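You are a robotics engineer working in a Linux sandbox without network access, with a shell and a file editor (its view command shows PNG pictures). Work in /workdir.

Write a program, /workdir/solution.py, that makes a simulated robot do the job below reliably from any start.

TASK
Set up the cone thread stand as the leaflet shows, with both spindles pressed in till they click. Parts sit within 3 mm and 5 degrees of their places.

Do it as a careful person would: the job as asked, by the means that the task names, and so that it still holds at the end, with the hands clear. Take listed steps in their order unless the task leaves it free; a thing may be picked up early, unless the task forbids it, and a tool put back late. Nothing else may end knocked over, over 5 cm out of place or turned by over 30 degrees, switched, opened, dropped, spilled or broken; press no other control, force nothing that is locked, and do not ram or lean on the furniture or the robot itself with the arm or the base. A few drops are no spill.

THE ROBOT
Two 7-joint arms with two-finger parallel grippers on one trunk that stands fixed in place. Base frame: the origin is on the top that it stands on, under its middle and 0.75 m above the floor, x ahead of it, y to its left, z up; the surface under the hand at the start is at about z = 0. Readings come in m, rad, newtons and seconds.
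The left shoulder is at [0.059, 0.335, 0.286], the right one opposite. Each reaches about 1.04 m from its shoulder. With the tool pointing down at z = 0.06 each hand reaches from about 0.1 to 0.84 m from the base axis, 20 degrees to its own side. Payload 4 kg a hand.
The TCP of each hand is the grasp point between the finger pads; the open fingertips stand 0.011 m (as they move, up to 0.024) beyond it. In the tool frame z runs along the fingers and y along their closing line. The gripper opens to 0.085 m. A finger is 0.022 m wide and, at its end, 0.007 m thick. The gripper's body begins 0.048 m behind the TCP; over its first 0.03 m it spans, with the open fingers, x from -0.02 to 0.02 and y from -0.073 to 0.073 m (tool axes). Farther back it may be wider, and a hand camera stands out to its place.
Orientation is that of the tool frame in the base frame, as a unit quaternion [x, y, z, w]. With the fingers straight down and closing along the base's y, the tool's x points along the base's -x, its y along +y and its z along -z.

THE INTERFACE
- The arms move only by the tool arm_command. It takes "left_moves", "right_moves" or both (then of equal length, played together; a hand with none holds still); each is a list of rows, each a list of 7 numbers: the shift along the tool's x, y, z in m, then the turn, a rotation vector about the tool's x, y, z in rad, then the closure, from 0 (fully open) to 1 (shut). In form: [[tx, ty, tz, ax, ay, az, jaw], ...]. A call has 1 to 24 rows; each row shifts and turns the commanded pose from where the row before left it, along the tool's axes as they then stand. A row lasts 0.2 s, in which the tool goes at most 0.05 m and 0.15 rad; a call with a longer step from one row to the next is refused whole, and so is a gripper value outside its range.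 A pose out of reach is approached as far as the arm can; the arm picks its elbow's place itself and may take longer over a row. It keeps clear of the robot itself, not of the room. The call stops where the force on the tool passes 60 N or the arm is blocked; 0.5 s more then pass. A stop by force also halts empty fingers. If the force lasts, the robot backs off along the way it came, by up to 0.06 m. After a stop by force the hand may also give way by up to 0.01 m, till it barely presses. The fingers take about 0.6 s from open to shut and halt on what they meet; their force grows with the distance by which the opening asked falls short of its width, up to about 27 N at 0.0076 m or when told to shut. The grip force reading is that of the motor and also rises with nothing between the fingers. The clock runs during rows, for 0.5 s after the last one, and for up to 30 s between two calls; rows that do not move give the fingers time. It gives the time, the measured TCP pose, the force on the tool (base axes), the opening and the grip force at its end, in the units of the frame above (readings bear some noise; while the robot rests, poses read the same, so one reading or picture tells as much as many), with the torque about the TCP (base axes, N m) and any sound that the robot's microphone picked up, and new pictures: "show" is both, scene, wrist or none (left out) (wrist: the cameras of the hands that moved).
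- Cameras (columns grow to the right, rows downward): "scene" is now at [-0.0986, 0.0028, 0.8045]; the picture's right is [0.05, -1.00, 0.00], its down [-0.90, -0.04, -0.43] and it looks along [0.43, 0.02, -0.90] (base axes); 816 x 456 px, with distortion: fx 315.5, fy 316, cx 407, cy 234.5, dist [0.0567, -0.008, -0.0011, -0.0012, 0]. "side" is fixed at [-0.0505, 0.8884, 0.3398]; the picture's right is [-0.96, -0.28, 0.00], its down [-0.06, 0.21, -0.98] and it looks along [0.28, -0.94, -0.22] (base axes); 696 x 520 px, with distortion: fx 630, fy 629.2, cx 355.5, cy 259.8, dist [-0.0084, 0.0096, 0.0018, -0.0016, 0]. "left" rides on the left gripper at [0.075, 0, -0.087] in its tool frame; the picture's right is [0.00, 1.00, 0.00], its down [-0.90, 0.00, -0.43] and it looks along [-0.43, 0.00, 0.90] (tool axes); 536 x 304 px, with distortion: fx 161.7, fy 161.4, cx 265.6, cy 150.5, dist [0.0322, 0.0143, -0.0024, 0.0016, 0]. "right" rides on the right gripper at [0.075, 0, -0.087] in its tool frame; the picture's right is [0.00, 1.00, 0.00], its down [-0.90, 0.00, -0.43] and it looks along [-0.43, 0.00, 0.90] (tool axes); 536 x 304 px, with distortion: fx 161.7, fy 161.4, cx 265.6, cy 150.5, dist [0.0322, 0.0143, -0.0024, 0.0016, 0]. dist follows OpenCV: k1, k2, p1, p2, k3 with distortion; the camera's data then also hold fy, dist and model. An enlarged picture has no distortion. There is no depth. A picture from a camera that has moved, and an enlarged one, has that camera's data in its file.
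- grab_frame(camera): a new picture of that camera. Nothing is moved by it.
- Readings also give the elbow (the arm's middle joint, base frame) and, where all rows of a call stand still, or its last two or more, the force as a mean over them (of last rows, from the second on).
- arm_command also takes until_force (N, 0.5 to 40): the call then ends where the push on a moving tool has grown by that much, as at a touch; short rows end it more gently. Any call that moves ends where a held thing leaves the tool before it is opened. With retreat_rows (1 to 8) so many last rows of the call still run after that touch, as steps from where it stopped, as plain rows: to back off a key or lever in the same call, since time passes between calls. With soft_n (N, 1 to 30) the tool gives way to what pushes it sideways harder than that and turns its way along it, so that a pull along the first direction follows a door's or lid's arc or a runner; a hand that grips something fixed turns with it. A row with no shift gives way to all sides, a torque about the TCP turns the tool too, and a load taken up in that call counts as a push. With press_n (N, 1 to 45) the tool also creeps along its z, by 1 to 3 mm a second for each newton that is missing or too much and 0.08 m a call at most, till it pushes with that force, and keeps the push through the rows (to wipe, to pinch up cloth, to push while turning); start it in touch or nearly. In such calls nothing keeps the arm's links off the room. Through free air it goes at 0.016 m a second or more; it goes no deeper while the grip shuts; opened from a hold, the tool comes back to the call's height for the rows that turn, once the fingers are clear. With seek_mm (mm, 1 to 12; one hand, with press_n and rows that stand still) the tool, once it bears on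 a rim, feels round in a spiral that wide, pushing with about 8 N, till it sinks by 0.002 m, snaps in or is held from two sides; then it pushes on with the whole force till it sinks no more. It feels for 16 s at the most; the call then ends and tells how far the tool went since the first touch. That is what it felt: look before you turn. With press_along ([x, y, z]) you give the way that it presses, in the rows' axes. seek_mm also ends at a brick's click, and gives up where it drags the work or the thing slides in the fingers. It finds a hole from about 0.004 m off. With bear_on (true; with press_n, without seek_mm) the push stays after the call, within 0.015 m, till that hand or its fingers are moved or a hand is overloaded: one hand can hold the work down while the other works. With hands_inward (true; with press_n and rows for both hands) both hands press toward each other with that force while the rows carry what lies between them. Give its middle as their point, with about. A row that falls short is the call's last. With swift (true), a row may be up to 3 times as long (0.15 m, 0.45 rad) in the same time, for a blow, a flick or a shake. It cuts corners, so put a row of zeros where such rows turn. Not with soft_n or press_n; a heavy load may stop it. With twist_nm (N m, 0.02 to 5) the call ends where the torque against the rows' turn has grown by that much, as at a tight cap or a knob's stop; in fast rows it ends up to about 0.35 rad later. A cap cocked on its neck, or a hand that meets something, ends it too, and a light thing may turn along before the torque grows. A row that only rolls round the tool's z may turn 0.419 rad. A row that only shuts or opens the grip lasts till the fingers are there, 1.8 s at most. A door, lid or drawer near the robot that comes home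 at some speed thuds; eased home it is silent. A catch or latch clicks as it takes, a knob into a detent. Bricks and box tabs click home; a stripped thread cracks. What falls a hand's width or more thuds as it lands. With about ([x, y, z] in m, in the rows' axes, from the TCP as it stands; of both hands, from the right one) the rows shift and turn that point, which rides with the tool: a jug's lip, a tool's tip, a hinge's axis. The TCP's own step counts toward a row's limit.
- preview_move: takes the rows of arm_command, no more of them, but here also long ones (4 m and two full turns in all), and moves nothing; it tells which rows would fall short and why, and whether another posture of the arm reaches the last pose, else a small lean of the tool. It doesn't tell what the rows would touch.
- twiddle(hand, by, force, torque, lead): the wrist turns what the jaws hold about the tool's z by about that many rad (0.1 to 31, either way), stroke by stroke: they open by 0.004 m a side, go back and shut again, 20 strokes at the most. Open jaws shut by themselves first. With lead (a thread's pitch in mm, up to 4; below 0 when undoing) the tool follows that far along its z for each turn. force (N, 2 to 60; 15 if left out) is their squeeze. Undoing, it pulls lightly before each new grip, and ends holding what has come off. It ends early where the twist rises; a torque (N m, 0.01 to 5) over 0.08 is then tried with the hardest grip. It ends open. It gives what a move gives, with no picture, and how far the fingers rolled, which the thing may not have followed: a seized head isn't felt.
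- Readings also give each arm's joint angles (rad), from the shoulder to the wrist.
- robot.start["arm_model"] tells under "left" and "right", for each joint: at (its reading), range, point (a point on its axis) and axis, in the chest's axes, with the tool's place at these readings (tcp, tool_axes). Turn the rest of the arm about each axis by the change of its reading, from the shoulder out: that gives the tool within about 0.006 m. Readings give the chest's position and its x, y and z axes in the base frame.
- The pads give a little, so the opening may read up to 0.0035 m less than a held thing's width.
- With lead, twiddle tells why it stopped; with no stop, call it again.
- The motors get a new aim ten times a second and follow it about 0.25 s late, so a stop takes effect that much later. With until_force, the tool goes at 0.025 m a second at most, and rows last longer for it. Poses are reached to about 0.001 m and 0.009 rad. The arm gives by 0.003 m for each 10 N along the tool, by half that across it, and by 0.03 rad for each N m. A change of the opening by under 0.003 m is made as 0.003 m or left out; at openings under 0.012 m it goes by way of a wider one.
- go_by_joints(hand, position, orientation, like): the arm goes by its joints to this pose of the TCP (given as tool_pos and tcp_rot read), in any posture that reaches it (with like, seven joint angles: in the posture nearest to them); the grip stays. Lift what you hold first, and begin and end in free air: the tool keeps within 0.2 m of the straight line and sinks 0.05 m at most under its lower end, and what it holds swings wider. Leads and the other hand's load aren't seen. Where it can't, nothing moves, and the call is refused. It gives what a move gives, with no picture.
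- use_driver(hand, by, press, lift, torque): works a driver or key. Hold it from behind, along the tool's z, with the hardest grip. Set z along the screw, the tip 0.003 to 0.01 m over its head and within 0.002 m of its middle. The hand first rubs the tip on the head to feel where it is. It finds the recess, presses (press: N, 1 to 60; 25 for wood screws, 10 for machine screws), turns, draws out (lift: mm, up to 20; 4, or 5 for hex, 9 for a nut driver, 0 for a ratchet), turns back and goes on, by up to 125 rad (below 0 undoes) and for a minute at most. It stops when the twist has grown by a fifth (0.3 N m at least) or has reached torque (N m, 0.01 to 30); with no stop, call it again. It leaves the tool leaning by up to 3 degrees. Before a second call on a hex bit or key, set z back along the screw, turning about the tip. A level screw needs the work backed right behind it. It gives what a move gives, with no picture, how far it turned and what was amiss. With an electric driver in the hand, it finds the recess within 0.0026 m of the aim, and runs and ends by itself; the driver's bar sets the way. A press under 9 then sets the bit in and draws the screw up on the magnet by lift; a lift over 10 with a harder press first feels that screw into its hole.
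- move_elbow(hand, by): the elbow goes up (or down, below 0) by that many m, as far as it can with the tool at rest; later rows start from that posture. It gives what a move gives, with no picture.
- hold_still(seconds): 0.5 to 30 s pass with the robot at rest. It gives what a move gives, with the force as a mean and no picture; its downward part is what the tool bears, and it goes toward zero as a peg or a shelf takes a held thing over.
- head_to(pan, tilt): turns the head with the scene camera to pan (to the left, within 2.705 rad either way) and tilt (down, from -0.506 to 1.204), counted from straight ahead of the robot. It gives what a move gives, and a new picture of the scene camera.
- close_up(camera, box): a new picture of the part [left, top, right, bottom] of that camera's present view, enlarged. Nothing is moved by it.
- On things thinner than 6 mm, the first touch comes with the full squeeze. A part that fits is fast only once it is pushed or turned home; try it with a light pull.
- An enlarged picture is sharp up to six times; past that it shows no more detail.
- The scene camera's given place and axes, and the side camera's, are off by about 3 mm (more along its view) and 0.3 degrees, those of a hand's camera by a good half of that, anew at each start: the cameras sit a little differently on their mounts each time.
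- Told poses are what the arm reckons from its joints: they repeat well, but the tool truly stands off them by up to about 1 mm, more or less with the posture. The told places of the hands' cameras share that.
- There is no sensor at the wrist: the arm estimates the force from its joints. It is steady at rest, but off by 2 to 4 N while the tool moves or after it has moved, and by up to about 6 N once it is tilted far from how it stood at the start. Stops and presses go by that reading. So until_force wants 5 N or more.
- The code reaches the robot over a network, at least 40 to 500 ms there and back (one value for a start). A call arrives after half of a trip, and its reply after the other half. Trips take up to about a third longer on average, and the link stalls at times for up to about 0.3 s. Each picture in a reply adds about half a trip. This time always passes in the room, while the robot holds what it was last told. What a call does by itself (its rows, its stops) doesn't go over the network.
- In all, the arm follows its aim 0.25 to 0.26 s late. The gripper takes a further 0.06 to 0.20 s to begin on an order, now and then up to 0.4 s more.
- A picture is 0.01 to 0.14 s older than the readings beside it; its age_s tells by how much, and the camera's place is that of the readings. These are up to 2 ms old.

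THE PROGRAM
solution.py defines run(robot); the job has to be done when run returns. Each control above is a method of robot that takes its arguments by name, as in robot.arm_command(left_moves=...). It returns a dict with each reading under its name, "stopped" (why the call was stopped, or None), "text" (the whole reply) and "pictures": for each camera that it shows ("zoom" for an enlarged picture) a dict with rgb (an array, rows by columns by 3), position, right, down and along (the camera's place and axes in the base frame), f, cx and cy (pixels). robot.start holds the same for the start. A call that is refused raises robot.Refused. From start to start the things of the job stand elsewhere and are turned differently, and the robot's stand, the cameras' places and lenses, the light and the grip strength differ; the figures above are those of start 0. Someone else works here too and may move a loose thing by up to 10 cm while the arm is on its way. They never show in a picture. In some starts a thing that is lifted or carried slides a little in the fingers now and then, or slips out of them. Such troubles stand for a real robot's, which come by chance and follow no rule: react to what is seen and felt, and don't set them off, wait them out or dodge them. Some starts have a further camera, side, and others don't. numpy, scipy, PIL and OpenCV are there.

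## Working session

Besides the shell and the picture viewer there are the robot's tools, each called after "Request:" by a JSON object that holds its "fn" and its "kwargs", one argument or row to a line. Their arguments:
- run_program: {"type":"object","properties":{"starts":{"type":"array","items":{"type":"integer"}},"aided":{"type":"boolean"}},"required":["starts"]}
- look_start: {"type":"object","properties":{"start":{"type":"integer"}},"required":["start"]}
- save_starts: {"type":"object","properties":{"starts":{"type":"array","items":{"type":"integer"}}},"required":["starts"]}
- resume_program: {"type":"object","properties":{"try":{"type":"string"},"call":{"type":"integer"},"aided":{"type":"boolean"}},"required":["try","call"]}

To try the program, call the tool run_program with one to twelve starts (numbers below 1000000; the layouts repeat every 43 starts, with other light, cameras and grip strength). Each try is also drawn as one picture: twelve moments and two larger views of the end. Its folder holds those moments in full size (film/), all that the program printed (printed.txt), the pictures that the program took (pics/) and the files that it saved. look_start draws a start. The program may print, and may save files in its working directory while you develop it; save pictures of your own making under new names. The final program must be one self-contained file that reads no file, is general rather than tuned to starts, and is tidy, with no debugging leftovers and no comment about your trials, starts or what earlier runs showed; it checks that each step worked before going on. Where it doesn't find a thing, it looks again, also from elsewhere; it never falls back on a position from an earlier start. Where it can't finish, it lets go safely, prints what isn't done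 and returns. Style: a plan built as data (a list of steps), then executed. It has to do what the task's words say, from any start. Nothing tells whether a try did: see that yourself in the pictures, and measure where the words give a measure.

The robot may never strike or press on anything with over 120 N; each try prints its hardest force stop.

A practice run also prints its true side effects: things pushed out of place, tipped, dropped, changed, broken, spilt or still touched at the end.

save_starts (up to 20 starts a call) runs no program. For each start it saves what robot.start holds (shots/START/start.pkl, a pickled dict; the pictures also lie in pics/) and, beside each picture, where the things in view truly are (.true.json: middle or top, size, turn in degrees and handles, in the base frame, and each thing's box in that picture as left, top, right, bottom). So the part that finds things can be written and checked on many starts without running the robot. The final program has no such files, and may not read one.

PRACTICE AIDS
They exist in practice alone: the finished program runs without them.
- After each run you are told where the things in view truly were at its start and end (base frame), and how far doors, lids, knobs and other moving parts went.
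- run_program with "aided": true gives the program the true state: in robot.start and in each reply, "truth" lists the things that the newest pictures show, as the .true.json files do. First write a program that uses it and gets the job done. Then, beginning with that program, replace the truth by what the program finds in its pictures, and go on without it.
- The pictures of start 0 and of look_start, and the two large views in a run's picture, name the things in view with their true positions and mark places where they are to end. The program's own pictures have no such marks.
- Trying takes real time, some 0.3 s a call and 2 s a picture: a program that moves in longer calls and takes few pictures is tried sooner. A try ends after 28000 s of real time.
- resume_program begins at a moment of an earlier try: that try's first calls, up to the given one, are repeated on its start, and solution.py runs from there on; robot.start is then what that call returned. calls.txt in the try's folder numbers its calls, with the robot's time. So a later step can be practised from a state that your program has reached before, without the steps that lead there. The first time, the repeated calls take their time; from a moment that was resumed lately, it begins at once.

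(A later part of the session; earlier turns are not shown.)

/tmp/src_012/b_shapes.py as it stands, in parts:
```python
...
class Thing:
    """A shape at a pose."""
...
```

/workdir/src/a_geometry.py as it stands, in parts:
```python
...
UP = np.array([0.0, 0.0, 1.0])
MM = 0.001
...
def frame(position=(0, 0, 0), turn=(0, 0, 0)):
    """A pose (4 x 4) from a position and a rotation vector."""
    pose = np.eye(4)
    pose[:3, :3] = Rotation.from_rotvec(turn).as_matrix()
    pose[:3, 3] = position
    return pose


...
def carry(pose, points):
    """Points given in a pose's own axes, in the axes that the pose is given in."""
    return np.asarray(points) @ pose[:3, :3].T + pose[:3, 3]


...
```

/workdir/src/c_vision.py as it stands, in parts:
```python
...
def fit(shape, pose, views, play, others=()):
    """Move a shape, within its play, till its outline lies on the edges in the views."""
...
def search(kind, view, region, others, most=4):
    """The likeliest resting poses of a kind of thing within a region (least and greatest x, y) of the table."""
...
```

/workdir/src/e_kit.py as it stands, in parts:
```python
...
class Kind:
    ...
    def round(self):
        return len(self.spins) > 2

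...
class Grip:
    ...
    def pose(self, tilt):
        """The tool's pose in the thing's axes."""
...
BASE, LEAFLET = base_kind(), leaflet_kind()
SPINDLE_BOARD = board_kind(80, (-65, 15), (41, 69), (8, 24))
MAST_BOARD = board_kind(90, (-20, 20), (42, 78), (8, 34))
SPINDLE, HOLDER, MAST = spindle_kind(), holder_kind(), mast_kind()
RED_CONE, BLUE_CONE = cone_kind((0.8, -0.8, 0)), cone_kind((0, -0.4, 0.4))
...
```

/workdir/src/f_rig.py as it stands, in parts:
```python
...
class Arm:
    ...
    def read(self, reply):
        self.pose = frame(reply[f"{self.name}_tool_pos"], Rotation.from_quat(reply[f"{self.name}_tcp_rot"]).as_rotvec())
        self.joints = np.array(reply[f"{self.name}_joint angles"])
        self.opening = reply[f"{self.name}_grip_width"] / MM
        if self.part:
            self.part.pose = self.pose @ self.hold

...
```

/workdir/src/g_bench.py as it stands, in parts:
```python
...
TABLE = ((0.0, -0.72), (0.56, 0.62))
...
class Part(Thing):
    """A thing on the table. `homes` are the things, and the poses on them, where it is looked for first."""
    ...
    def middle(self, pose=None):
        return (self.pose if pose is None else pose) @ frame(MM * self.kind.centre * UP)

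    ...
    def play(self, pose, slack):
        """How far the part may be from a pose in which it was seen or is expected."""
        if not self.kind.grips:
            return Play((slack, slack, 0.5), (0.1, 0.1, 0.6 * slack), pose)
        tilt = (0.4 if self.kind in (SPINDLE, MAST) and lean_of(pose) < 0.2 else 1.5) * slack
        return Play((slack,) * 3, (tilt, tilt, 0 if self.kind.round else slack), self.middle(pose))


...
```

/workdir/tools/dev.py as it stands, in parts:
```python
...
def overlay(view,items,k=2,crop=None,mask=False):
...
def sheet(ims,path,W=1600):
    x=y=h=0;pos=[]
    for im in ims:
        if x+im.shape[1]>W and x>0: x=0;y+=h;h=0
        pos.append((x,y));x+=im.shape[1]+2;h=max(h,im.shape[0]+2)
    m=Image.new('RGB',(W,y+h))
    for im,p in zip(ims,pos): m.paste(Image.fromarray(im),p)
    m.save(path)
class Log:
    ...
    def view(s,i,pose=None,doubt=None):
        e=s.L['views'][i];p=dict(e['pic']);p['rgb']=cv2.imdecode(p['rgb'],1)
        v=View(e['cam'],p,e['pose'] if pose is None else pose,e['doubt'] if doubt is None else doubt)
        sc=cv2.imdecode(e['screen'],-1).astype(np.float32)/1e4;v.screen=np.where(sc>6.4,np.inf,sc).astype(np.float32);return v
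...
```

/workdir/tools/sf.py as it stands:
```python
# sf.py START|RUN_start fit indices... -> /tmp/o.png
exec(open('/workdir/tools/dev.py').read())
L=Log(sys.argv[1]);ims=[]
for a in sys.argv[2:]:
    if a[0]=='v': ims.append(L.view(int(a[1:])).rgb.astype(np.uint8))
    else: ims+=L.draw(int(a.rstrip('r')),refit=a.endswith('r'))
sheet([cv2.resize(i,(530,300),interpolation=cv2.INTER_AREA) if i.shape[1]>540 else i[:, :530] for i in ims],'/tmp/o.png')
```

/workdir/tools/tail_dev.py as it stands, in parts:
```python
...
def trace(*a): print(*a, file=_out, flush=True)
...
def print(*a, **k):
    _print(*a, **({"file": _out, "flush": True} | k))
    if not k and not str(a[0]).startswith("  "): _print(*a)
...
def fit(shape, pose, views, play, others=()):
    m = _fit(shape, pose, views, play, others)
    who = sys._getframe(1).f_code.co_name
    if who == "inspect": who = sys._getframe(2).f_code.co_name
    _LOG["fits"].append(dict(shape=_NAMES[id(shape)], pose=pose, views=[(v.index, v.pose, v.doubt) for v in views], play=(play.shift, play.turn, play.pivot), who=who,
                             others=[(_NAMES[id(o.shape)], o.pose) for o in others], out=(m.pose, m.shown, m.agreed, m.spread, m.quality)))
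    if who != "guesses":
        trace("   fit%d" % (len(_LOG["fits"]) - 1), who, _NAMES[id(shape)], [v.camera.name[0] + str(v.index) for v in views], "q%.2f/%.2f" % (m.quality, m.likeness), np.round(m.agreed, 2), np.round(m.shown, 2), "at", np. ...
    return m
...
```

```bash
cd /workdir && cat /tmp/kin_plain.txt | cut -c1-250; sed -E 's/ +/ /g; s/q \[[^]]*\]//; s/cpu=[0-9]+//; s/\{.until_force.: 7\}/uf/; s/stopped in row/STOP/; s/\[ /[/g' runs/015_start5/trace.txt | grep -v -E "preview|register" | awk '/surveyed/{f=1} f' | cut -c1-150 | sed -n 1,100p
```

```text
8/0 plain cpu 19 rows 671 gap 7.0 base@attempt.insert.lower.go | the red cone had to be moved first
16/0 plain cpu 30 rows 825 gap 3.6 self@attempt.insert.bring.travel | the blue cone had to be moved first
27/0 plain cpu 16 rows 749 gap 6.7 mast@fetch.set_aside.take.travel | the blue cone had to be moved first
30/0 plain cpu 13 rows 736 gap 7.0 base@attempt.insert.lower.go | the blue cone had to be moved first
32/0 plain cpu 21 rows 873 gap 7.0 base@attempt.insert.lower.go | the red cone had to be moved first; the blue cone had to be moved first
35/0 plain cpu 17 rows 673 gap 7.0 base@attempt.insert.lower.go | the red cone had to be moved first
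42/0 plain cpu 17 rows 753 gap 7.0 base@attempt.insert.lower.go | the red cone had to be moved first
ok 43 of 43
surveyed; missing: []
#43 t=66  left 1 {} [0.3501, 0.3701, 0.3707] F [1.8, -1.1, -0.4] w 0.0377  
#45 t=69  left 9 {} [0.3872, 0.2615, 0.1766] F [2.7, -1.0, -0.6] w 0.0377  
 fit132 follow SPINDLE ['l33', 's34'] q0.70/0.70 [0.82 0.57] [1. 1.] at [383.2 258. 8.6] moved [-0.9 -0.6 -0.4] lean 2.4
#48 t=70  left 1 {} [0.3878, 0.264, 0.1768] F [1.8, -1.6, 0.2] w 0.0377  
#49 t=72  left 9 uf [0.3863, 0.2617, 0.1361] F [2.2, -1.2, -0.1] w 0.0377  
 fit133 follow SPINDLE ['l35'] q0.87/0.87 [0.87] [1.] at [382.9 257.2 9.1] moved [-0.3 -0.8 0.5] lean 3.1
#51 t=73  left 1 {} [0.3875, 0.2628, 0.1363] F [2.0, -1.9, -1.2] w 0.0377  
#52 t=76  left 8 uf [0.3857, 0.2613, 0.0974] F [1.3, -1.2, -0.3] w 0.0377  
 fit134 follow SPINDLE ['l36'] q0.84/0.84 [0.84] [1.] at [382.4 256.1 8.4] moved [-0.5 -1.1 -0.7] lean 3.9
 grasp left spindle tilt 0 cost 0.9
#54 t=77  left 1 {} [0.3857, 0.2614, 0.0976] F [1.5, -1.2, -0.2] w 0.0075  
#55 t=78  left 3 {} [0.3859, 0.2614, 0.1292] F [1.4, -1.8, -2.1] w 0.0075  
#57 t=80  left 16 {} [0.3629, 0.1751, 0.1955] F [2.1, -1.2, -0.4] w 0.0  STOP 6 (left hand): the held thing left the tool; the commanded pose is now t
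#58 t=81  left 1 {} [0.3631, 0.1752, 0.1953] F [2.3, -1.4, -0.7] w 0.0279  
press the left spindle into the base: the spindle slipped out of the fingers
#60 t=84  left 11 {} [0.3498, 0.3695, 0.3711] F [3.4, -0.8, -2.1] w 0.0279  
#61 t=86  left 1 {} [0.3504, 0.3691, 0.3704] F [2.5, -0.8, -1.9] w 0.0853  
 fit135 spot SPINDLE ['l39', 's40'] q0.26/0.26 [0.36 0.17] [1. 1.] at [387.1 262.6 4.8] moved [0.6 0.7 -3.8] lean 2.2
 fit136 spot SPINDLE ['s41', 'r42'] q0.23/0.23 [0.19 0.27] [1. 1.] at [266.5 -27.6 5.3] moved [7.1 0.7 -1.3] lean 0.8
 fit138 <genexpr> SPINDLE ['l37'] q0.26/0.26 [0.26] [0.61] at [177.2 308.1 8.3] moved [0. 0. -0.] lean 90.1
 fit139 <genexpr> SPINDLE ['l37'] q0.36/0.36 [0.36] [1.] at [345.2 333.7 8.1] moved [0. -0.1 0. ] lean 90.1
 fit141 <genexpr> SPINDLE ['l37'] q0.10/0.10 [0.1] [0.39] at [156.3 304.9 8.3] moved [-0. -0. 0.] lean 90.1
 fit142 <genexpr> SPINDLE ['l37'] q0.42/0.42 [0.42] [1.] at [324.4 330.7 8.1] moved [0. -0.1 0. ] lean 90.1
 fit144 <genexpr> SPINDLE ['l37'] q0.29/0.29 [0.29] [0.84] at [198.3 312.1 8. ] moved [0. -0. 0.] lean 90.0
 fit145 <genexpr> SPINDLE ['l37'] q0.26/0.26 [0.26] [1.] at [366.5 336.6 8.1] moved [-0. -0. 0.] lean 90.0
 fit147 <genexpr> SPINDLE ['l37'] q0.22/0.22 [0.22] [1.] at [253.8 149.8 5.7] moved [0. -0. -0.] lean 89.8
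 fit148 <genexpr> SPINDLE ['l37'] q0.06/0.06 [0.06] [1.] at [229.5 318. 6.1] moved [0. 0. -0.] lean 89.8
 fit150 <genexpr> SPINDLE ['s38'] q0.22/0.22 [0.22] [0.94] at [194.5 153.2 7.9] moved [-0. 0. 0.] lean 89.6
 fit151 <genexpr> SPINDLE ['s38'] q0.32/0.32 [0.32] [1.] at [362.7 178.2 9. ] moved [-0. 0. 0.] lean 89.6
 fit153 <genexpr> SPINDLE ['s38'] q0.12/0.04 [0.33] [0.05] at [249.8 -135.8 8. ] moved [-0. -0. -0.] lean 90.0
 fit154 <genexpr> SPINDLE ['s38'] q0.77/0.43 [0.77] [0.22] at [184.7 21.3 8. ] moved [-0. 0. -0.] lean 90.0
 fit156 <genexpr> SPINDLE ['s38'] q0.15/0.15 [0.15] [0.7] at [173.3 150. 8.2] moved [-0. 0. 0.] lean 89.8
 fit157 <genexpr> SPINDLE ['s38'] q0.37/0.37 [0.37] [1.] at [341.4 175.1 8.7] moved [0. 0. 0.] lean 89.8
 fit159 <genexpr> SPINDLE ['s38'] q0.75/0.56 [0.75] [0.3] at [240.8 -114.8 8. ] moved [-0. -0. 0.] lean 90.0
 fit160 <genexpr> SPINDLE ['s38'] q0.00/0.00 [0.] [0.] at [175.7 42.3 8. ] moved [0. -0. 0.] lean 90.0
 fit161 spot SPINDLE ['l43', 's44'] q0.00/0.00 [0. 0.] [0. 0.] at [257. 165.1 7.7] moved [-0.4 2.5 -0.8] lean 90.0
 fit162 <genexpr> SPINDLE ['l43', 's44'] q0.16/0.16 [0.15 0.16] [0.39 0.95] at [172.9 152.5 7.7] moved [0. -0. -0.] lean 90.0
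 fit163 <genexpr> SPINDLE ['l43', 's44'] q0.40/0.40 [0.41 0.39] [0.34 1. ] at [341.1 177.6 7.7] moved [-0. 0. -0.] lean 90.0
 fit164 spot SPINDLE ['l45', 's46'] q0.00/0.00 [0. 0.] [0. 0.] at [278.1 168.4 7.8] moved [-0.5 2.7 -0.7] lean 89.8
 fit165 <genexpr> SPINDLE ['l45', 's46'] q0.29/0.29 [0.43 0.24] [0.39 0.98] at [194. 156. 7.5] moved [-0. 0. 0.] lean 89.8
 fit166 <genexpr> SPINDLE ['l45', 's46'] q0.33/0.33 [0.29 0.34] [0.32 1. ] at [362.2 180.8 8. ] moved [0. 0. -0.] lean 89.8
#73 t=94  left 9 {} [0.408, 0.1746, 0.2593] F [2.5, -0.4, -1.9] w 0.0853  
 fit167 spot SPINDLE ['l49', 's50'] q0.20/0.20 [0.23 0.17] [1. 1.] at [382.4 262.9 10.8] moved [-4.1 1.1 2.1] lean 1.7
 fit168 spot SPINDLE ['l51', 's52'] q0.21/0.21 [0.16 0.24] [0.75 1. ] at [260.7 -26.8 6.6] moved [1.4 1.5 0. ] lean 0.8
 fit170 <genexpr> SPINDLE ['l47'] q0.66/0.66 [0.66] [1.] at [306.8 -21.8 8. ] moved [0. 0. -0.] lean 90.0
 fit171 <genexpr> SPINDLE ['l47'] q0.08/0.08 [0.08] [0.87] at [241.7 135.2 8. ] moved [0. -0. -0.] lean 90.0
 fit173 <genexpr> SPINDLE ['l47'] q0.24/0.24 [0.24] [0.75] at [191.2 153.7 8.3] moved [-0. 0. 0.] lean 90.0
 fit174 <genexpr> SPINDLE ['l47'] q0.29/0.29 [0.29] [1.] at [359.2 179.3 8.2] moved [-0. 0.1 0. ] lean 90.0
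 fit176 <genexpr> SPINDLE ['l47'] q0.12/0.12 [0.12] [0.53] at [170.4 150.7 7.5] moved [-0. 0. 0.] lean 89.7
 fit177 <genexpr> SPINDLE ['l47'] q0.32/0.32 [0.32] [1.] at [338.4 176.1 8.3] moved [-0. 0. 0.] lean 89.7
 fit179 <genexpr> SPINDLE ['l47'] q0.08/0.08 [0.08] [0.67] at [348.8 -123.8 8. ] moved [0. -0. -0.] lean 90.0
 fit180 <genexpr> SPINDLE ['l47'] q0.65/0.65 [0.65] [1.] at [283.8 33.3 8. ] moved [0. 0. -0.] lean 90.0
 fit182 <genexpr> SPINDLE ['s48'] q0.12/0.04 [0.33] [0.05] at [249.8 -135.8 8. ] moved [-0. -0. -0.] lean 90.0
 fit183 <genexpr> SPINDLE ['s48'] q0.77/0.43 [0.77] [0.22] at [184.7 21.3 8. ] moved [-0. -0. -0.] lean 90.0
 fit185 <genexpr> SPINDLE ['s48'] q0.23/0.23 [0.23] [0.93] at [194.4 154.7 7.8] moved [0. 0. 0.] lean 89.5
 fit186 <genexpr> SPINDLE ['s48'] q0.32/0.32 [0.32] [1.] at [362.6 179.6 9.3] moved [0. -0. 0.] lean 89.5
 fit188 <genexpr> SPINDLE ['s48'] q0.75/0.55 [0.75] [0.3] at [240.8 -114.8 8. ] moved [-0. -0. 0.] lean 90.0
 fit189 <genexpr> SPINDLE ['s48'] q0.00/0.00 [0.] [0.] at [175.7 42.3 8. ] moved [0. -0. 0.] lean 90.0
 fit191 <genexpr> SPINDLE ['s48'] q0.14/0.14 [0.14] [0.7] at [173.5 150.3 7.7] moved [0. 0. 0.] lean 89.6
 fit192 <genexpr> SPINDLE ['s48'] q0.35/0.35 [0.35] [1.] at [341.7 175. 9. ] moved [-0. 0. 0.] lean 89.6
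 fit193 spot SPINDLE ['l53', 's54'] q0.00/0.00 [0. 0.] [0. 0.] at [257.7 165.8 7.1] moved [0.1 3.2 -1.3] lean 88.5
 fit194 <genexpr> SPINDLE ['l53', 's54'] q0.17/0.17 [0.27 0.13] [0.36 0.95] at [173.6 153.4 4.9] moved [-0. -0. 0.] lean 88.5
 fit195 <genexpr> SPINDLE ['l53', 's54'] q0.38/0.38 [0.43 0.36] [0.3 1. ] at [341.8 178.1 9.2] moved [-0. -0. 0.] lean 88.5
#83 t=102  left 9 {} [0.3499, 0.3709, 0.3701] F [2.2, 0.1, -2.9] w 0.0853  
 fit196 spot SPINDLE ['l59', 's60'] q0.21/0.21 [0.27 0.15] [1. 1.] at [386.8 263.4 4.5] moved [0.2 1.6 -4.2] lean 1.1
 fit197 spot SPINDLE ['s61', 'r62'] q0.26/0.26 [0.32 0.2 ] [1. 1.] at [258.8 -30.1 8. ] moved [-0.6 -1.8 1.5] lean 2.9
 fit199 <genexpr> SPINDLE ['s55'] q0.09/0.09 [0.09] [1.] at [263.2 -161.7 8. ] moved [0. -0. 0.] lean 90.0
 fit200 <genexpr> SPINDLE ['s55'] q0.84/0.84 [0.84] [1.] at [196.4 -5.3 8. ] moved [-0. -0. -0.] lean 90.0
 fit202 <genexpr> SPINDLE ['s55'] q0.43/0.43 [0.43] [1.] at [217.3 -165.7 9.3] moved [0. -0. 0.] lean 90.2
 fit203 <genexpr> SPINDLE ['s55'] q0.12/0.12 [0.12] [1.] at [387.3 -167.2 8.6] moved [0. 0. 0.] lean 90.2
 fit205 <genexpr> SPINDLE ['s55'] q0.44/0.44 [0.44] [1.] at [197. -331.6 7.6] moved [0. 0. 0.] lean 89.5
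 fit206 <genexpr> SPINDLE ['s55'] q0.20/0.20 [0.2] [1.] at [200.9 -161.7 9.1] moved [0. -0. 0.] lean 89.5
 fit208 <genexpr> SPINDLE ['s55'] q0.82/0.82 [0.82] [1.] at [216.8 -63.8 8. ] moved [0. 0. 0.] lean 90.0
 fit209 <genexpr> SPINDLE ['s55'] q0.18/0.09 [0.18] [0.19] at [151.7 93.3 8. ] moved [-0. 0. 0.] lean 90.0
 fit211 <genexpr> SPINDLE ['s56'] q0.06/0.06 [0.06] [1.] at [258.8 -159.8 8. ] moved [0. 0. 0.] lean 90.0
 fit212 <genexpr> SPINDLE ['s56'] q0.84/0.84 [0.84] [1.] at [193.7 -2.7 8. ] moved [-0. -0. -0.] lean 90.0
 fit214 <genexpr> SPINDLE ['s56'] q0.83/0.83 [0.83] [1.] at [216.8 -63.8 8. ] moved [0. 0. 0.] lean 90.0
 fit215 <genexpr> SPINDLE ['s56'] q0.14/0.14 [0.14] [1.] at [151.7 93.3 8. ] moved [0. 0. 0.] lean 90.0
 fit217 <genexpr> SPINDLE ['s56'] q0.36/0.36 [0.36] [1.] at [246.8 -129.8 8. ] moved [0. -0. 0.] lean 90.0
 fit218 <genexpr> SPINDLE ['s56'] q0.74/0.74 [0.74] [1.] at [181.7 27.2 8. ] moved [-0. -0. -0.] lean 90.0
 fit220 <genexpr> SPINDLE ['s56'] q0.57/0.57 [0.57] [1.] at [237.8 -108.8 8. ] moved [0. 0. 0.] lean 90.0
 fit221 <genexpr> SPINDLE ['s56'] q0.52/0.52 [0.52] [1.] at [172.7 48.2 8. ] moved [-0. -0. -0.] lean 90.0
 fit223 <genexpr> SPINDLE ['l57'] q0.12/0.12 [0.12] [0.9] at [86.2 68.2 8. ] moved [-0. -0. 0.] lean 90.0
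 fit224 <genexpr> SPINDLE ['l57'] q0.07/0.07 [0.07] [1.] at [243.3 133.3 8. ] moved [-0. 0. -0.] lean 90.0
 fit226 <genexpr> SPINDLE ['l57'] q0.82/0.82 [0.82] [1.] at [175.5 590.6 8.2] moved [-0. -0. -0.] lean 90.0
 fit227 <genexpr> SPINDLE ['l57'] q0.75/0.75 [0.75] [1.] at [345.5 590.5 8.4] moved [-0. -0. -0.] lean 90.0
 fit229 <genexpr> SPINDLE ['l57'] q0.79/0.79 [0.79] [0.56] at [97.4 590.8 8.6] moved [0. -0. -0.] lean 90.2
 fit230 <genexpr> SPINDLE ['l57'] q0.83/0.83 [0.83] [1.] at [267.4 590.3 8.1] moved [-0. 0. 0.] lean 90.2
 fit232 <genexpr> SPINDLE ['l57'] q0.83/0.83 [0.83] [0.87] at [127.5 590.1 7.6] moved [0. 0. 0.] lean 89.8
 fit233 <genexpr> SPINDLE ['l57'] q0.80/0.80 [0.8] [1.] at [297.5 590.6 8.3] moved [-0. -0. -0.] lean 89.8
 fit235 <genexpr> SPINDLE ['r58'] q0.40/0.40 [0.4] [1.] at [217.5 -345. 8. ] moved [-0. -0. -0.] lean 90.0
 fit236 <genexpr> SPINDLE ['r58'] q0.11/0.11 [0.11] [1.] at [387.5 -345. 8. ] moved [0. 0. -0.] lean 90.0
 fit238 <genexpr> SPINDLE ['r58'] q0.79/0.79 [0.79] [1.] at [280.5 -589.7 8.1] moved [0. -0. 0.] lean 89.7
 fit239 <genexpr> SPINDLE ['r58'] q0.64/0.64 [0.64] [0.72] at [450.5 -591.3 9. ] moved [0. 0. -0.] lean 89.7
 fit241 <genexpr> SPINDLE ['r58'] q0.15/0.06 [0.28] [0.08] at [61.5 -590.5 8.1] moved [-0. 0. -0.] lean 89.9
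 fit242 <genexpr> SPINDLE ['r58'] q0.72/0.72 [0.72] [1.] at [231.5 -590.7 8.4] moved [0. 0. 0.] lean 89.9
 fit244 <genexpr> SPINDLE ['r58'] q0.75/0.75 [0.75] [0.53] at [103.6 -590.3 7.8] moved [-0. 0. 0.] lean 89.8
 fit245 <genexpr> SPINDLE ['r58'] q0.79/0.79 [0.79] [1.] at [273.6 -590.9 8.5] moved [-0. 0.1 -0. ] lean 89.8
 fit246 spot SPINDLE ['r63', 's64'] q0.58/0.58 [0.58 0. ] [1. 0.] at [146.2 -590.8 10.6] moved [-0.2 -0.2 2.3] lean 90.2
```

```bash
cd /workdir && sed -i 's/    if who != "guesses":/    if who not in ("guesses", "<genexpr>"):/' tools/tail_dev.py && cat > tools/t.sh <<'E'
#!/bin/bash
# t.sh RUN_start : compact trace on stdout
sed -E 's/ +/ /g; s/q \[[^]]*\]//; s/cpu=[0-9]+//; s/\{.until_force.: 7\}/uf/; s/stopped in row ([0-9]+) \([a-z]+ hand\): (.{25}).*/STOP\1 \2/; s/\[ /[/g; s/ \{\}//' /workdir/runs/$1/trace.txt | grep -v -E "preview|register|genexpr" | awk '/surveyed/{f=1} f'
E
chmod +x tools/t.sh; tools/t.sh 015_start5 | awk '/fit246/{f=1} f' | grep -v -E "spot SPINDLE.* q0\.[0-4]" | cut -c1-135 | sed -n 1,85p
```

```text
 fit246 spot SPINDLE ['r63', 's64'] q0.58/0.58 [0.58 0. ] [1. 0.] at [146.2 -590.8 10.6] moved [-0.2 -0.2 2.3] lean 90.2
 fit249 spot SPINDLE ['l65', 's66'] q0.50/0.50 [0.49 0.55] [1. 0.17] at [213.7 589.7 6.9] moved [1.2 -0.6 -1. ] lean 88.8
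 fit252 spot SPINDLE ['l67', 's68'] q0.55/0.55 [0.45 0.7 ] [1. 0.66] at [260.1 588.6 9.5] moved [-0.4 -2. 1.2] lean 89.7
 fit255 spot SPINDLE ['l69', 's70'] q0.53/0.53 [0.53 0. ] [1. 0.] at [182.5 588.3 7.1] moved [0.1 -2.3 -1.2] lean 89.2
#101 t=120  left 9 [0.2997, 0.5794, 0.37] F [1.2, 0.0, -0.3] w 0.0853  
#103 t=124  right 9 [0.3005, -0.5796, 0.3702] F [0.4, 2.5, 0.5] w 0.0853  
 fit308 spot SPINDLE ['l79', 's80'] q0.78/0.78 [0.75 0.83] [1. 0.72] at [13.5 595.1 2.9] moved [-3.9 -0.3 -5.6] lean 90.7
 fit311 spot SPINDLE ['r81', 's82'] q0.62/0.62 [0.45 0.91] [1. 0.62] at [20.7 -593.4 6. ] moved [-2.7 -0. -2.3] lean 89.8
 fit314 spot SPINDLE ['r83', 's84'] q0.51/0.51 [0.41 0.84] [1. 0.28] at [51.8 -592.2 6.8] moved [-1.6 2.3 -1.8] lean 89.9
#121 t=143  left 18 [0.3612, 0.1403, 0.3694] F [1.6, -1.1, -1.9] w 0.0853  
#123 t=148  right 18 [0.3615, -0.1408, 0.3679] F [1.2, 0.7, 1.0] w 0.0853  
 fit370 spot SPINDLE ['l95', 'r96'] q0.66/0.66 [0.88 0.45] [1. 1.] at [94.6 592.4 -0. ] moved [2.2 6.6 -8.8] lean 90.3
 fit373 spot SPINDLE ['r97', 'l98'] q0.87/0.87 [0.87 0.86] [1. 1.] at [104.4 -591.3 3.1] moved [-0.2 -5.2 -5.9] lean 90.0
 fit376 spot SPINDLE ['l99', 'r100'] q0.69/0.69 [0.88 0.5 ] [1. 1.] at [75.3 591. 1.8] moved [3.8 5.2 -7. ] lean 92.8
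 fit379 spot SPINDLE ['r101', 'l102'] q0.86/0.86 [0.86 0.86] [1. 1.] at [72. -591.1 3.1] moved [0.5 -5.1 -5.9] lean 90.0
#141 t=167  right 7 [0.4193, -0.2992, 0.3709] F [0.5, 0.7, 0.7] w 0.0853  
#143 t=169  left 7 [0.4198, 0.3004, 0.3701] F [2.2, -1.3, -0.2] w 0.0853  
 fit432 spot SPINDLE ['r111', 's112'] q0.69/0.69 [0.69 0. ] [0.95 0. ] at [166.1 -586.2 13.5] moved [-1.4 2.4 4.7] lean 91.9
 fit435 spot SPINDLE ['l113', 's114'] q0.53/0.53 [0.53 0. ] [1. 0.] at [186.1 587.2 12.8] moved [0.7 -3. 4.7] lean 90.9
 fit438 spot SPINDLE ['l115', 's116'] q0.62/0.62 [0.59 0.66] [1. 1.] at [442.7 591. 6.5] moved [2.4 1. -1.8] lean 87.0
 fit441 spot SPINDLE ['r117', 's118'] q0.85/0.85 [0.87 0.8 ] [1. 0.59] at [293.2 -589.8 9.2] moved [-0.2 -1.1 0.2] lean 90.2
#161 t=189  right 4 [0.35, -0.3705, 0.3693] F [0.5, 1.3, 1.7] w 0.0853  
#162 t=190  left 1 [0.4196, 0.2999, 0.37] F [2.2, -1.1, -0.2] w 0.0384  
#164 t=193  left 8 [0.4033, 0.3085, 0.172] F [2.0, -1.7, -1.1] w 0.0384  
 fit444 follow SPINDLE ['l119', 's120'] q0.74/0.74 [0.79 0.69] [1. 1.] at [376.5 310.1 7.7] moved [-0.5 1. 0.3] lean 0.9
#167 t=194  left 1 [0.4035, 0.3072, 0.1722] F [2.5, -0.9, -2.7] w 0.0384  
#168 t=196  left 9 uf [0.3909, 0.308, 0.1338] F [2.3, -1.7, -0.6] w 0.0384  
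 fit445 follow SPINDLE ['l121'] q0.79/0.79 [0.79] [1.] at [376.2 310.4 7.7] moved [-0.3 0.2 0. ] lean 0.9
#170 t=197  left 1 [0.3915, 0.3091, 0.1345] F [2.3, -2.3, -0.9] w 0.0384  
#171 t=200  left 9 uf [0.3804, 0.309, 0.0953] F [2.4, -1.7, 0.9] w 0.0384  
 fit446 follow SPINDLE ['l122'] q0.85/0.85 [0.85] [1.] at [375.4 310.6 7.2] moved [-0.8 0.2 -0.5] lean 0.9
#173 t=201  left 1 uf [0.3806, 0.3102, 0.0958] F [1.9, -1.6, 0.6] w 0.0384  
 grasp left spindle tilt 15 cost 0.8
#174 t=202  left 1 [0.3806, 0.3101, 0.0957] F [1.8, -1.6, 0.6] w 0.0075  
#175 t=203  left 3 [0.3802, 0.3098, 0.1269] F [1.2, -2.0, -0.8] w 0.0  STOP3 the held thing left the t
#176 t=204  left 1 [0.3802, 0.3097, 0.1273] F [1.3, -2.1, -0.4] w 0.0279  
press the left spindle into the base: the spindle slipped out of the fingers
#178 t=207  left 10 [0.3497, 0.3695, 0.3702] F [1.4, -2.2, -1.1] w 0.0279  
#179 t=208  left 1 [0.3495, 0.3694, 0.37] F [1.3, -2.6, -1.5] w 0.0853  
 fit448 spot SPINDLE ['l127', 's128'] q0.78/0.78 [0.86 0.69] [1. 1.] at [376.7 309.9 7.6] moved [-2.4 -1.4 -0.9] lean 1.2
 fit484 spot SPINDLE ['l141', 's142'] q0.57/0.57 [0.47 0.74] [1. 0.6] at [254.9 589. 9.1] moved [0.4 -1.5 0.3] lean 89.3
#201 t=218  left 6 [0.4262, 0.31, 0.2598] F [-1.1, -1.2, 0.7] w 0.0853  
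 fit513 spot SPINDLE ['l149', 's150'] q0.51/0.51 [0.06 0.9 ] [0.48 0.54] at [237.3 230.8 9.8] moved [0.8 -0.3 0.4] lean 90.7
 fit516 spot SPINDLE ['l151', 's152'] q0.80/0.80 [0.83 0.44] [1. 0.09] at [248.4 583. 14.4] moved [-0. -4.7 5.8] lean 89.5
#217 t=226  left 6 [0.3499, 0.3711, 0.3704] F [4.1, -1.6, -1.5] w 0.0853  
 fit575 spot SPINDLE ['s165', 'r166'] q0.89/0.89 [0.93 0.67] [0.96 0.17] at [-15.2 -589.4 9.2] moved [3.5 -0.6 -0.2] lean 89.9
#228 t=243  left 1 [0.3499, 0.371, 0.3705] F [4.4, -1.9, -1.3] w 0.0384  
#230 t=246  left 9 [0.4027, 0.3089, 0.1715] F [2.0, -1.1, -1.4] w 0.0384  
 fit578 follow SPINDLE ['l167', 's168'] q0.72/0.72 [0.77 0.67] [1. 1.] at [376.2 310.6 7.2] moved [-0.5 0.7 -0.4] lean 0.6
#233 t=247  left 1 [0.4025, 0.3079, 0.1718] F [2.2, -0.2, -1.6] w 0.0384  
#234 t=249  left 9 uf [0.391, 0.3094, 0.1346] F [1.4, 0.5, -1.3] w 0.0384  
 fit579 follow SPINDLE ['l169'] q0.83/0.83 [0.83] [1.] at [375.7 310.5 7.2] moved [-0.5 -0.2 -0. ] lean 0.7
#236 t=250  left 1 [0.3904, 0.3087, 0.1345] F [0.8, 0.0, -2.5] w 0.0384  
#237 t=253  left 9 uf [0.3806, 0.3094, 0.0945] F [2.4, -0.9, 0.0] w 0.0384  
 fit580 follow SPINDLE ['l170'] q0.84/0.84 [0.84] [1.] at [374.8 310.9 7.1] moved [-0.9 0.4 -0.1] lean 0.6
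#239 t=254  left 1 uf [0.3787, 0.3111, 0.0947] F [2.4, -1.6, -1.1] w 0.0384  
 grasp left spindle tilt 15 cost 0.9
#240 t=255  left 1 [0.3788, 0.3109, 0.0948] F [2.4, -2.1, -1.0] w 0.0075  
#241 t=256  left 3 [0.3788, 0.3108, 0.1276] F [2.6, -1.5, -1.8] w 0.0075  
#243 t=260  left 17 [0.2611, -0.029, 0.1418] F [1.3, -0.3, -2.4] w 0.0075  
 fit581 follow BASE ['l171', 's172'] q0.85/0.85 [0.79 0.92] [0.99 0.96] at [236.1 25.1 -1. ] moved [-0.2 0.2 -0.1] lean 0.1
#246 t=262  left 5 uf [0.2624, -0.0283, 0.1225] F [2.9, -0.8, 0.3] w 0.0075  
 fit585 gauge SPINDLE ['l173', 's174', 'r175'] q0.85/0.85 [0.91 0.65 0.92] [0.57 0.39 0.56] at [263.1 -28.5 33.6] moved [3.6 -0.4 -1.2]
 align spindle [-4.02 0.39 -10.55] 1.0 [0.91 0.65 0.92] [0.38 0.33 0.42]
#250 t=264  left 3 uf [0.2609, -0.028, 0.1119] F [2.1, -0.6, -1.0] w 0.0075  
#251 t=265  left 1 uf [0.2595, -0.028, 0.1116] F [2.2, -0.7, -1.1] w 0.0075  
 fit589 gauge SPINDLE ['l176', 's177', 'r178'] q0.76/0.76 [0.85 0.56 0.82] [0.57 0.38 0.56] at [258.7 -28.2 22.6] moved [-0.1 -0.1 -0. 
 align spindle [0.4 0.15 0.37] 0.46 [0.85 0.56 0.82] [0.4 0.33 0.42]
#255 t=267  left 1 uf [0.2596, -0.028, 0.1116] F [2.2, -0.8, -1.1] w 0.0075  
#256 t=269  left 8 uf [0.2597, -0.0282, 0.1005] F [1.9, -1.8, -2.0] w 0.0075  
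 down False [0.1 -0.2 -11.1] 5.0 False
#257 t=271  left 8 uf [0.2599, -0.0282, 0.0949] F [1.7, -3.5, -5.5] w 0.0075  STOP8 the force on the tool cha
 down True [0.5 -0.2 -16.7] -0.6 True
#258 t=272  left 1 [0.2597, -0.0281, 0.096] F [1.3, -2.7, -2.6] w 0.0275  
#259 t=274  left 4 [0.2823, -0.0305, 0.173] F [2.1, -1.6, -1.1] w 0.0275  
 fit593 gauge SPINDLE ['l179', 's180', 'r181'] q0.73/0.73 [0.78 0.64 0.78] [1. 1. 1.] at [259. -28.2 6.2] moved [-0. -0.1 -0.3] lean 0.
 seated [-0.1 0.1 -0.29] 0.2 [0.78 0.64 0.78]
done: press the left spindle into the base
#264 t=280  left 19 [0.3506, 0.3685, 0.3719] F [1.9, -0.8, -1.3] w 0.0275  
#265 t=281  left 1 [0.3509, 0.3681, 0.3718] F [1.9, -0.8, -1.3] w 0.0853  
#266 t=282  right 1 [0.35, -0.3704, 0.3692] F [0.4, 1.4, 1.8] w 0.0241  
#268 t=288  right 24 [0.0404, -0.6295, 0.1484] F [0.5, 1.8, 0.8] w 0.0241  
#269 t=290  right 6 [-0.0573, -0.5887, 0.0977] F [1.7, 1.1, 0.9] w 0.0241  
 fit594 follow SPINDLE ['r182', 's183'] q0.60/0.60 [0.45 0.91] [1. 0.49] at [68.8 -591.1 10. ] moved [-1. -1.9 0.7] lean 89.9
#272 t=291  right 1 [-0.0578, -0.5915, 0.0975] F [1.5, 2.9, 1.2] w 0.0241  
```

```bash
cd /workdir && python3 tools/sf.py 5 v37 v38 v47 v55 v56 v57 246 308 | head
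```

```text
(no output)
```

View /tmp/o.png

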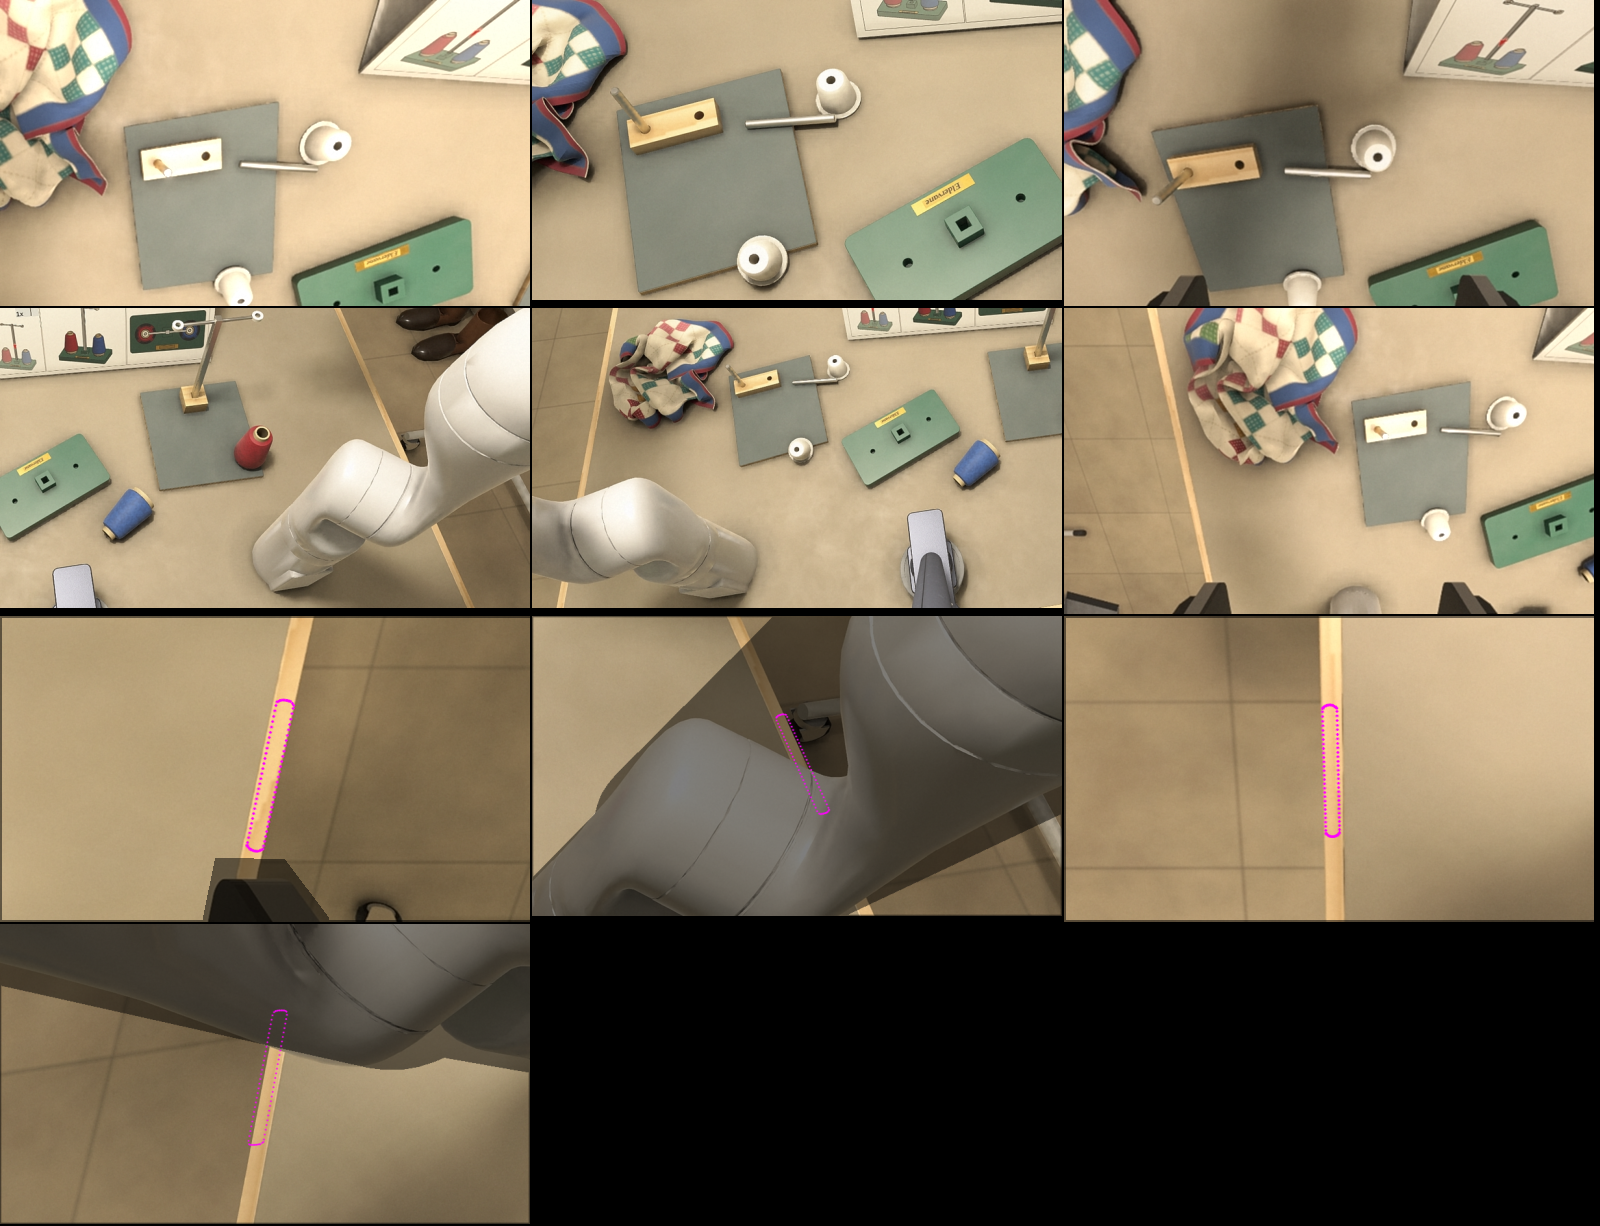

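```bash
cd /workdir && cat > /tmp/z.py <<'E'
exec(open('/workdir/tools/dev.py').read())
L=Log('015_start5');S=L.L['survey'];K={'leaflet':LEAFLET,'base':BASE,'spindle board':SPINDLE_BOARD,'mast board':MAST_BOARD,'mast':MAST,'spindle':SPINDLE,'red cone':RED_CONE,'blue cone':BLUE_CONE,'holder':HOLDER}
masks=[Thing(K[n].shape,p) for n,k,p in S if n in('leaflet','holder','red cone','blue cone','mast')]
for i in (37,38,47,48,56,57):
    v=L.view(i);t=time.time();R=search(SPINDLE,v,TABLE,masks,12);t=time.time()-t
    mids=[carry(p,42.5*MM*UP) for p,s in R]
    print(i,v.camera,'%.1fs'%t,'px/mm %.2f'%(v.focal/np.linalg.norm(v.pose[:3,3]-[.37,.18,0])/1000),[('*' if np.linalg.norm(m[:2]-[.373,.178])<.015 else '')+'%.2f'%s for m,(p,s) in zip(mids,R)])
    for m,(p,s) in zip(mids,R):
        if np.linalg.norm(m[:2]-[.373,.178])<.015:
            P=Part('s',SPINDLE);f=fit(SPINDLE.shape,p,[v],P.play(p,4),masks);print('   ',np.round(m,3),f.quality,f.likeness,P.middle(f.pose)[:3,3])
v=L.view(38);P=frame([.373,.178,.012],(0,0,1.6))@frame(turn=(0,np.pi/2,0))@frame(-42.5*MM*UP)
sheet([overlay(L.view(i),[],3)[a:a+330,b:b+530] for i,a,b in((37,330,650),(38,380,900),(47,330,600))],'/tmp/o.png')
E
python3 /tmp/z.py
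```

```text
37 left 1.5s px/mm 0.79 ['0.54', '0.51', '0.50', '0.50', '0.47', '0.47', '0.45', '0.43', '0.41', '0.41', '0.40', '0.40']
38 scene 1.7s px/mm 1.53 ['0.42', '0.41', '0.40', '0.39', '0.37', '0.36', '0.35', '0.33', '*0.32', '0.32', '0.31', '0.31']
    [0.384 0.177 0.008] 0.3767425108832006 0.3767425108832006 [0.385 0.176 0.008]
47 left 1.4s px/mm 0.98 ['0.53', '0.51', '0.48', '0.47', '0.47', '0.46', '0.42', '0.39', '0.39', '0.39', '0.38', '0.36']
48 scene 1.6s px/mm 1.53 ['0.41', '0.41', '0.40', '0.38', '0.37', '0.33', '0.32', '0.32', '0.32', '0.32', '0.32', '0.31']
56 scene 3.6s px/mm 0.76 ['0.61', '0.58', '0.57', '0.56', '0.56', '0.53', '0.53', '0.53', '0.52', '0.52', '0.52', '0.50']
57 left 2.5s px/mm 0.61 ['0.56', '0.54', '0.53', '0.53', '0.53', '0.53', '0.53', '0.53', '0.52', '0.51', '0.50', '0.49']
```

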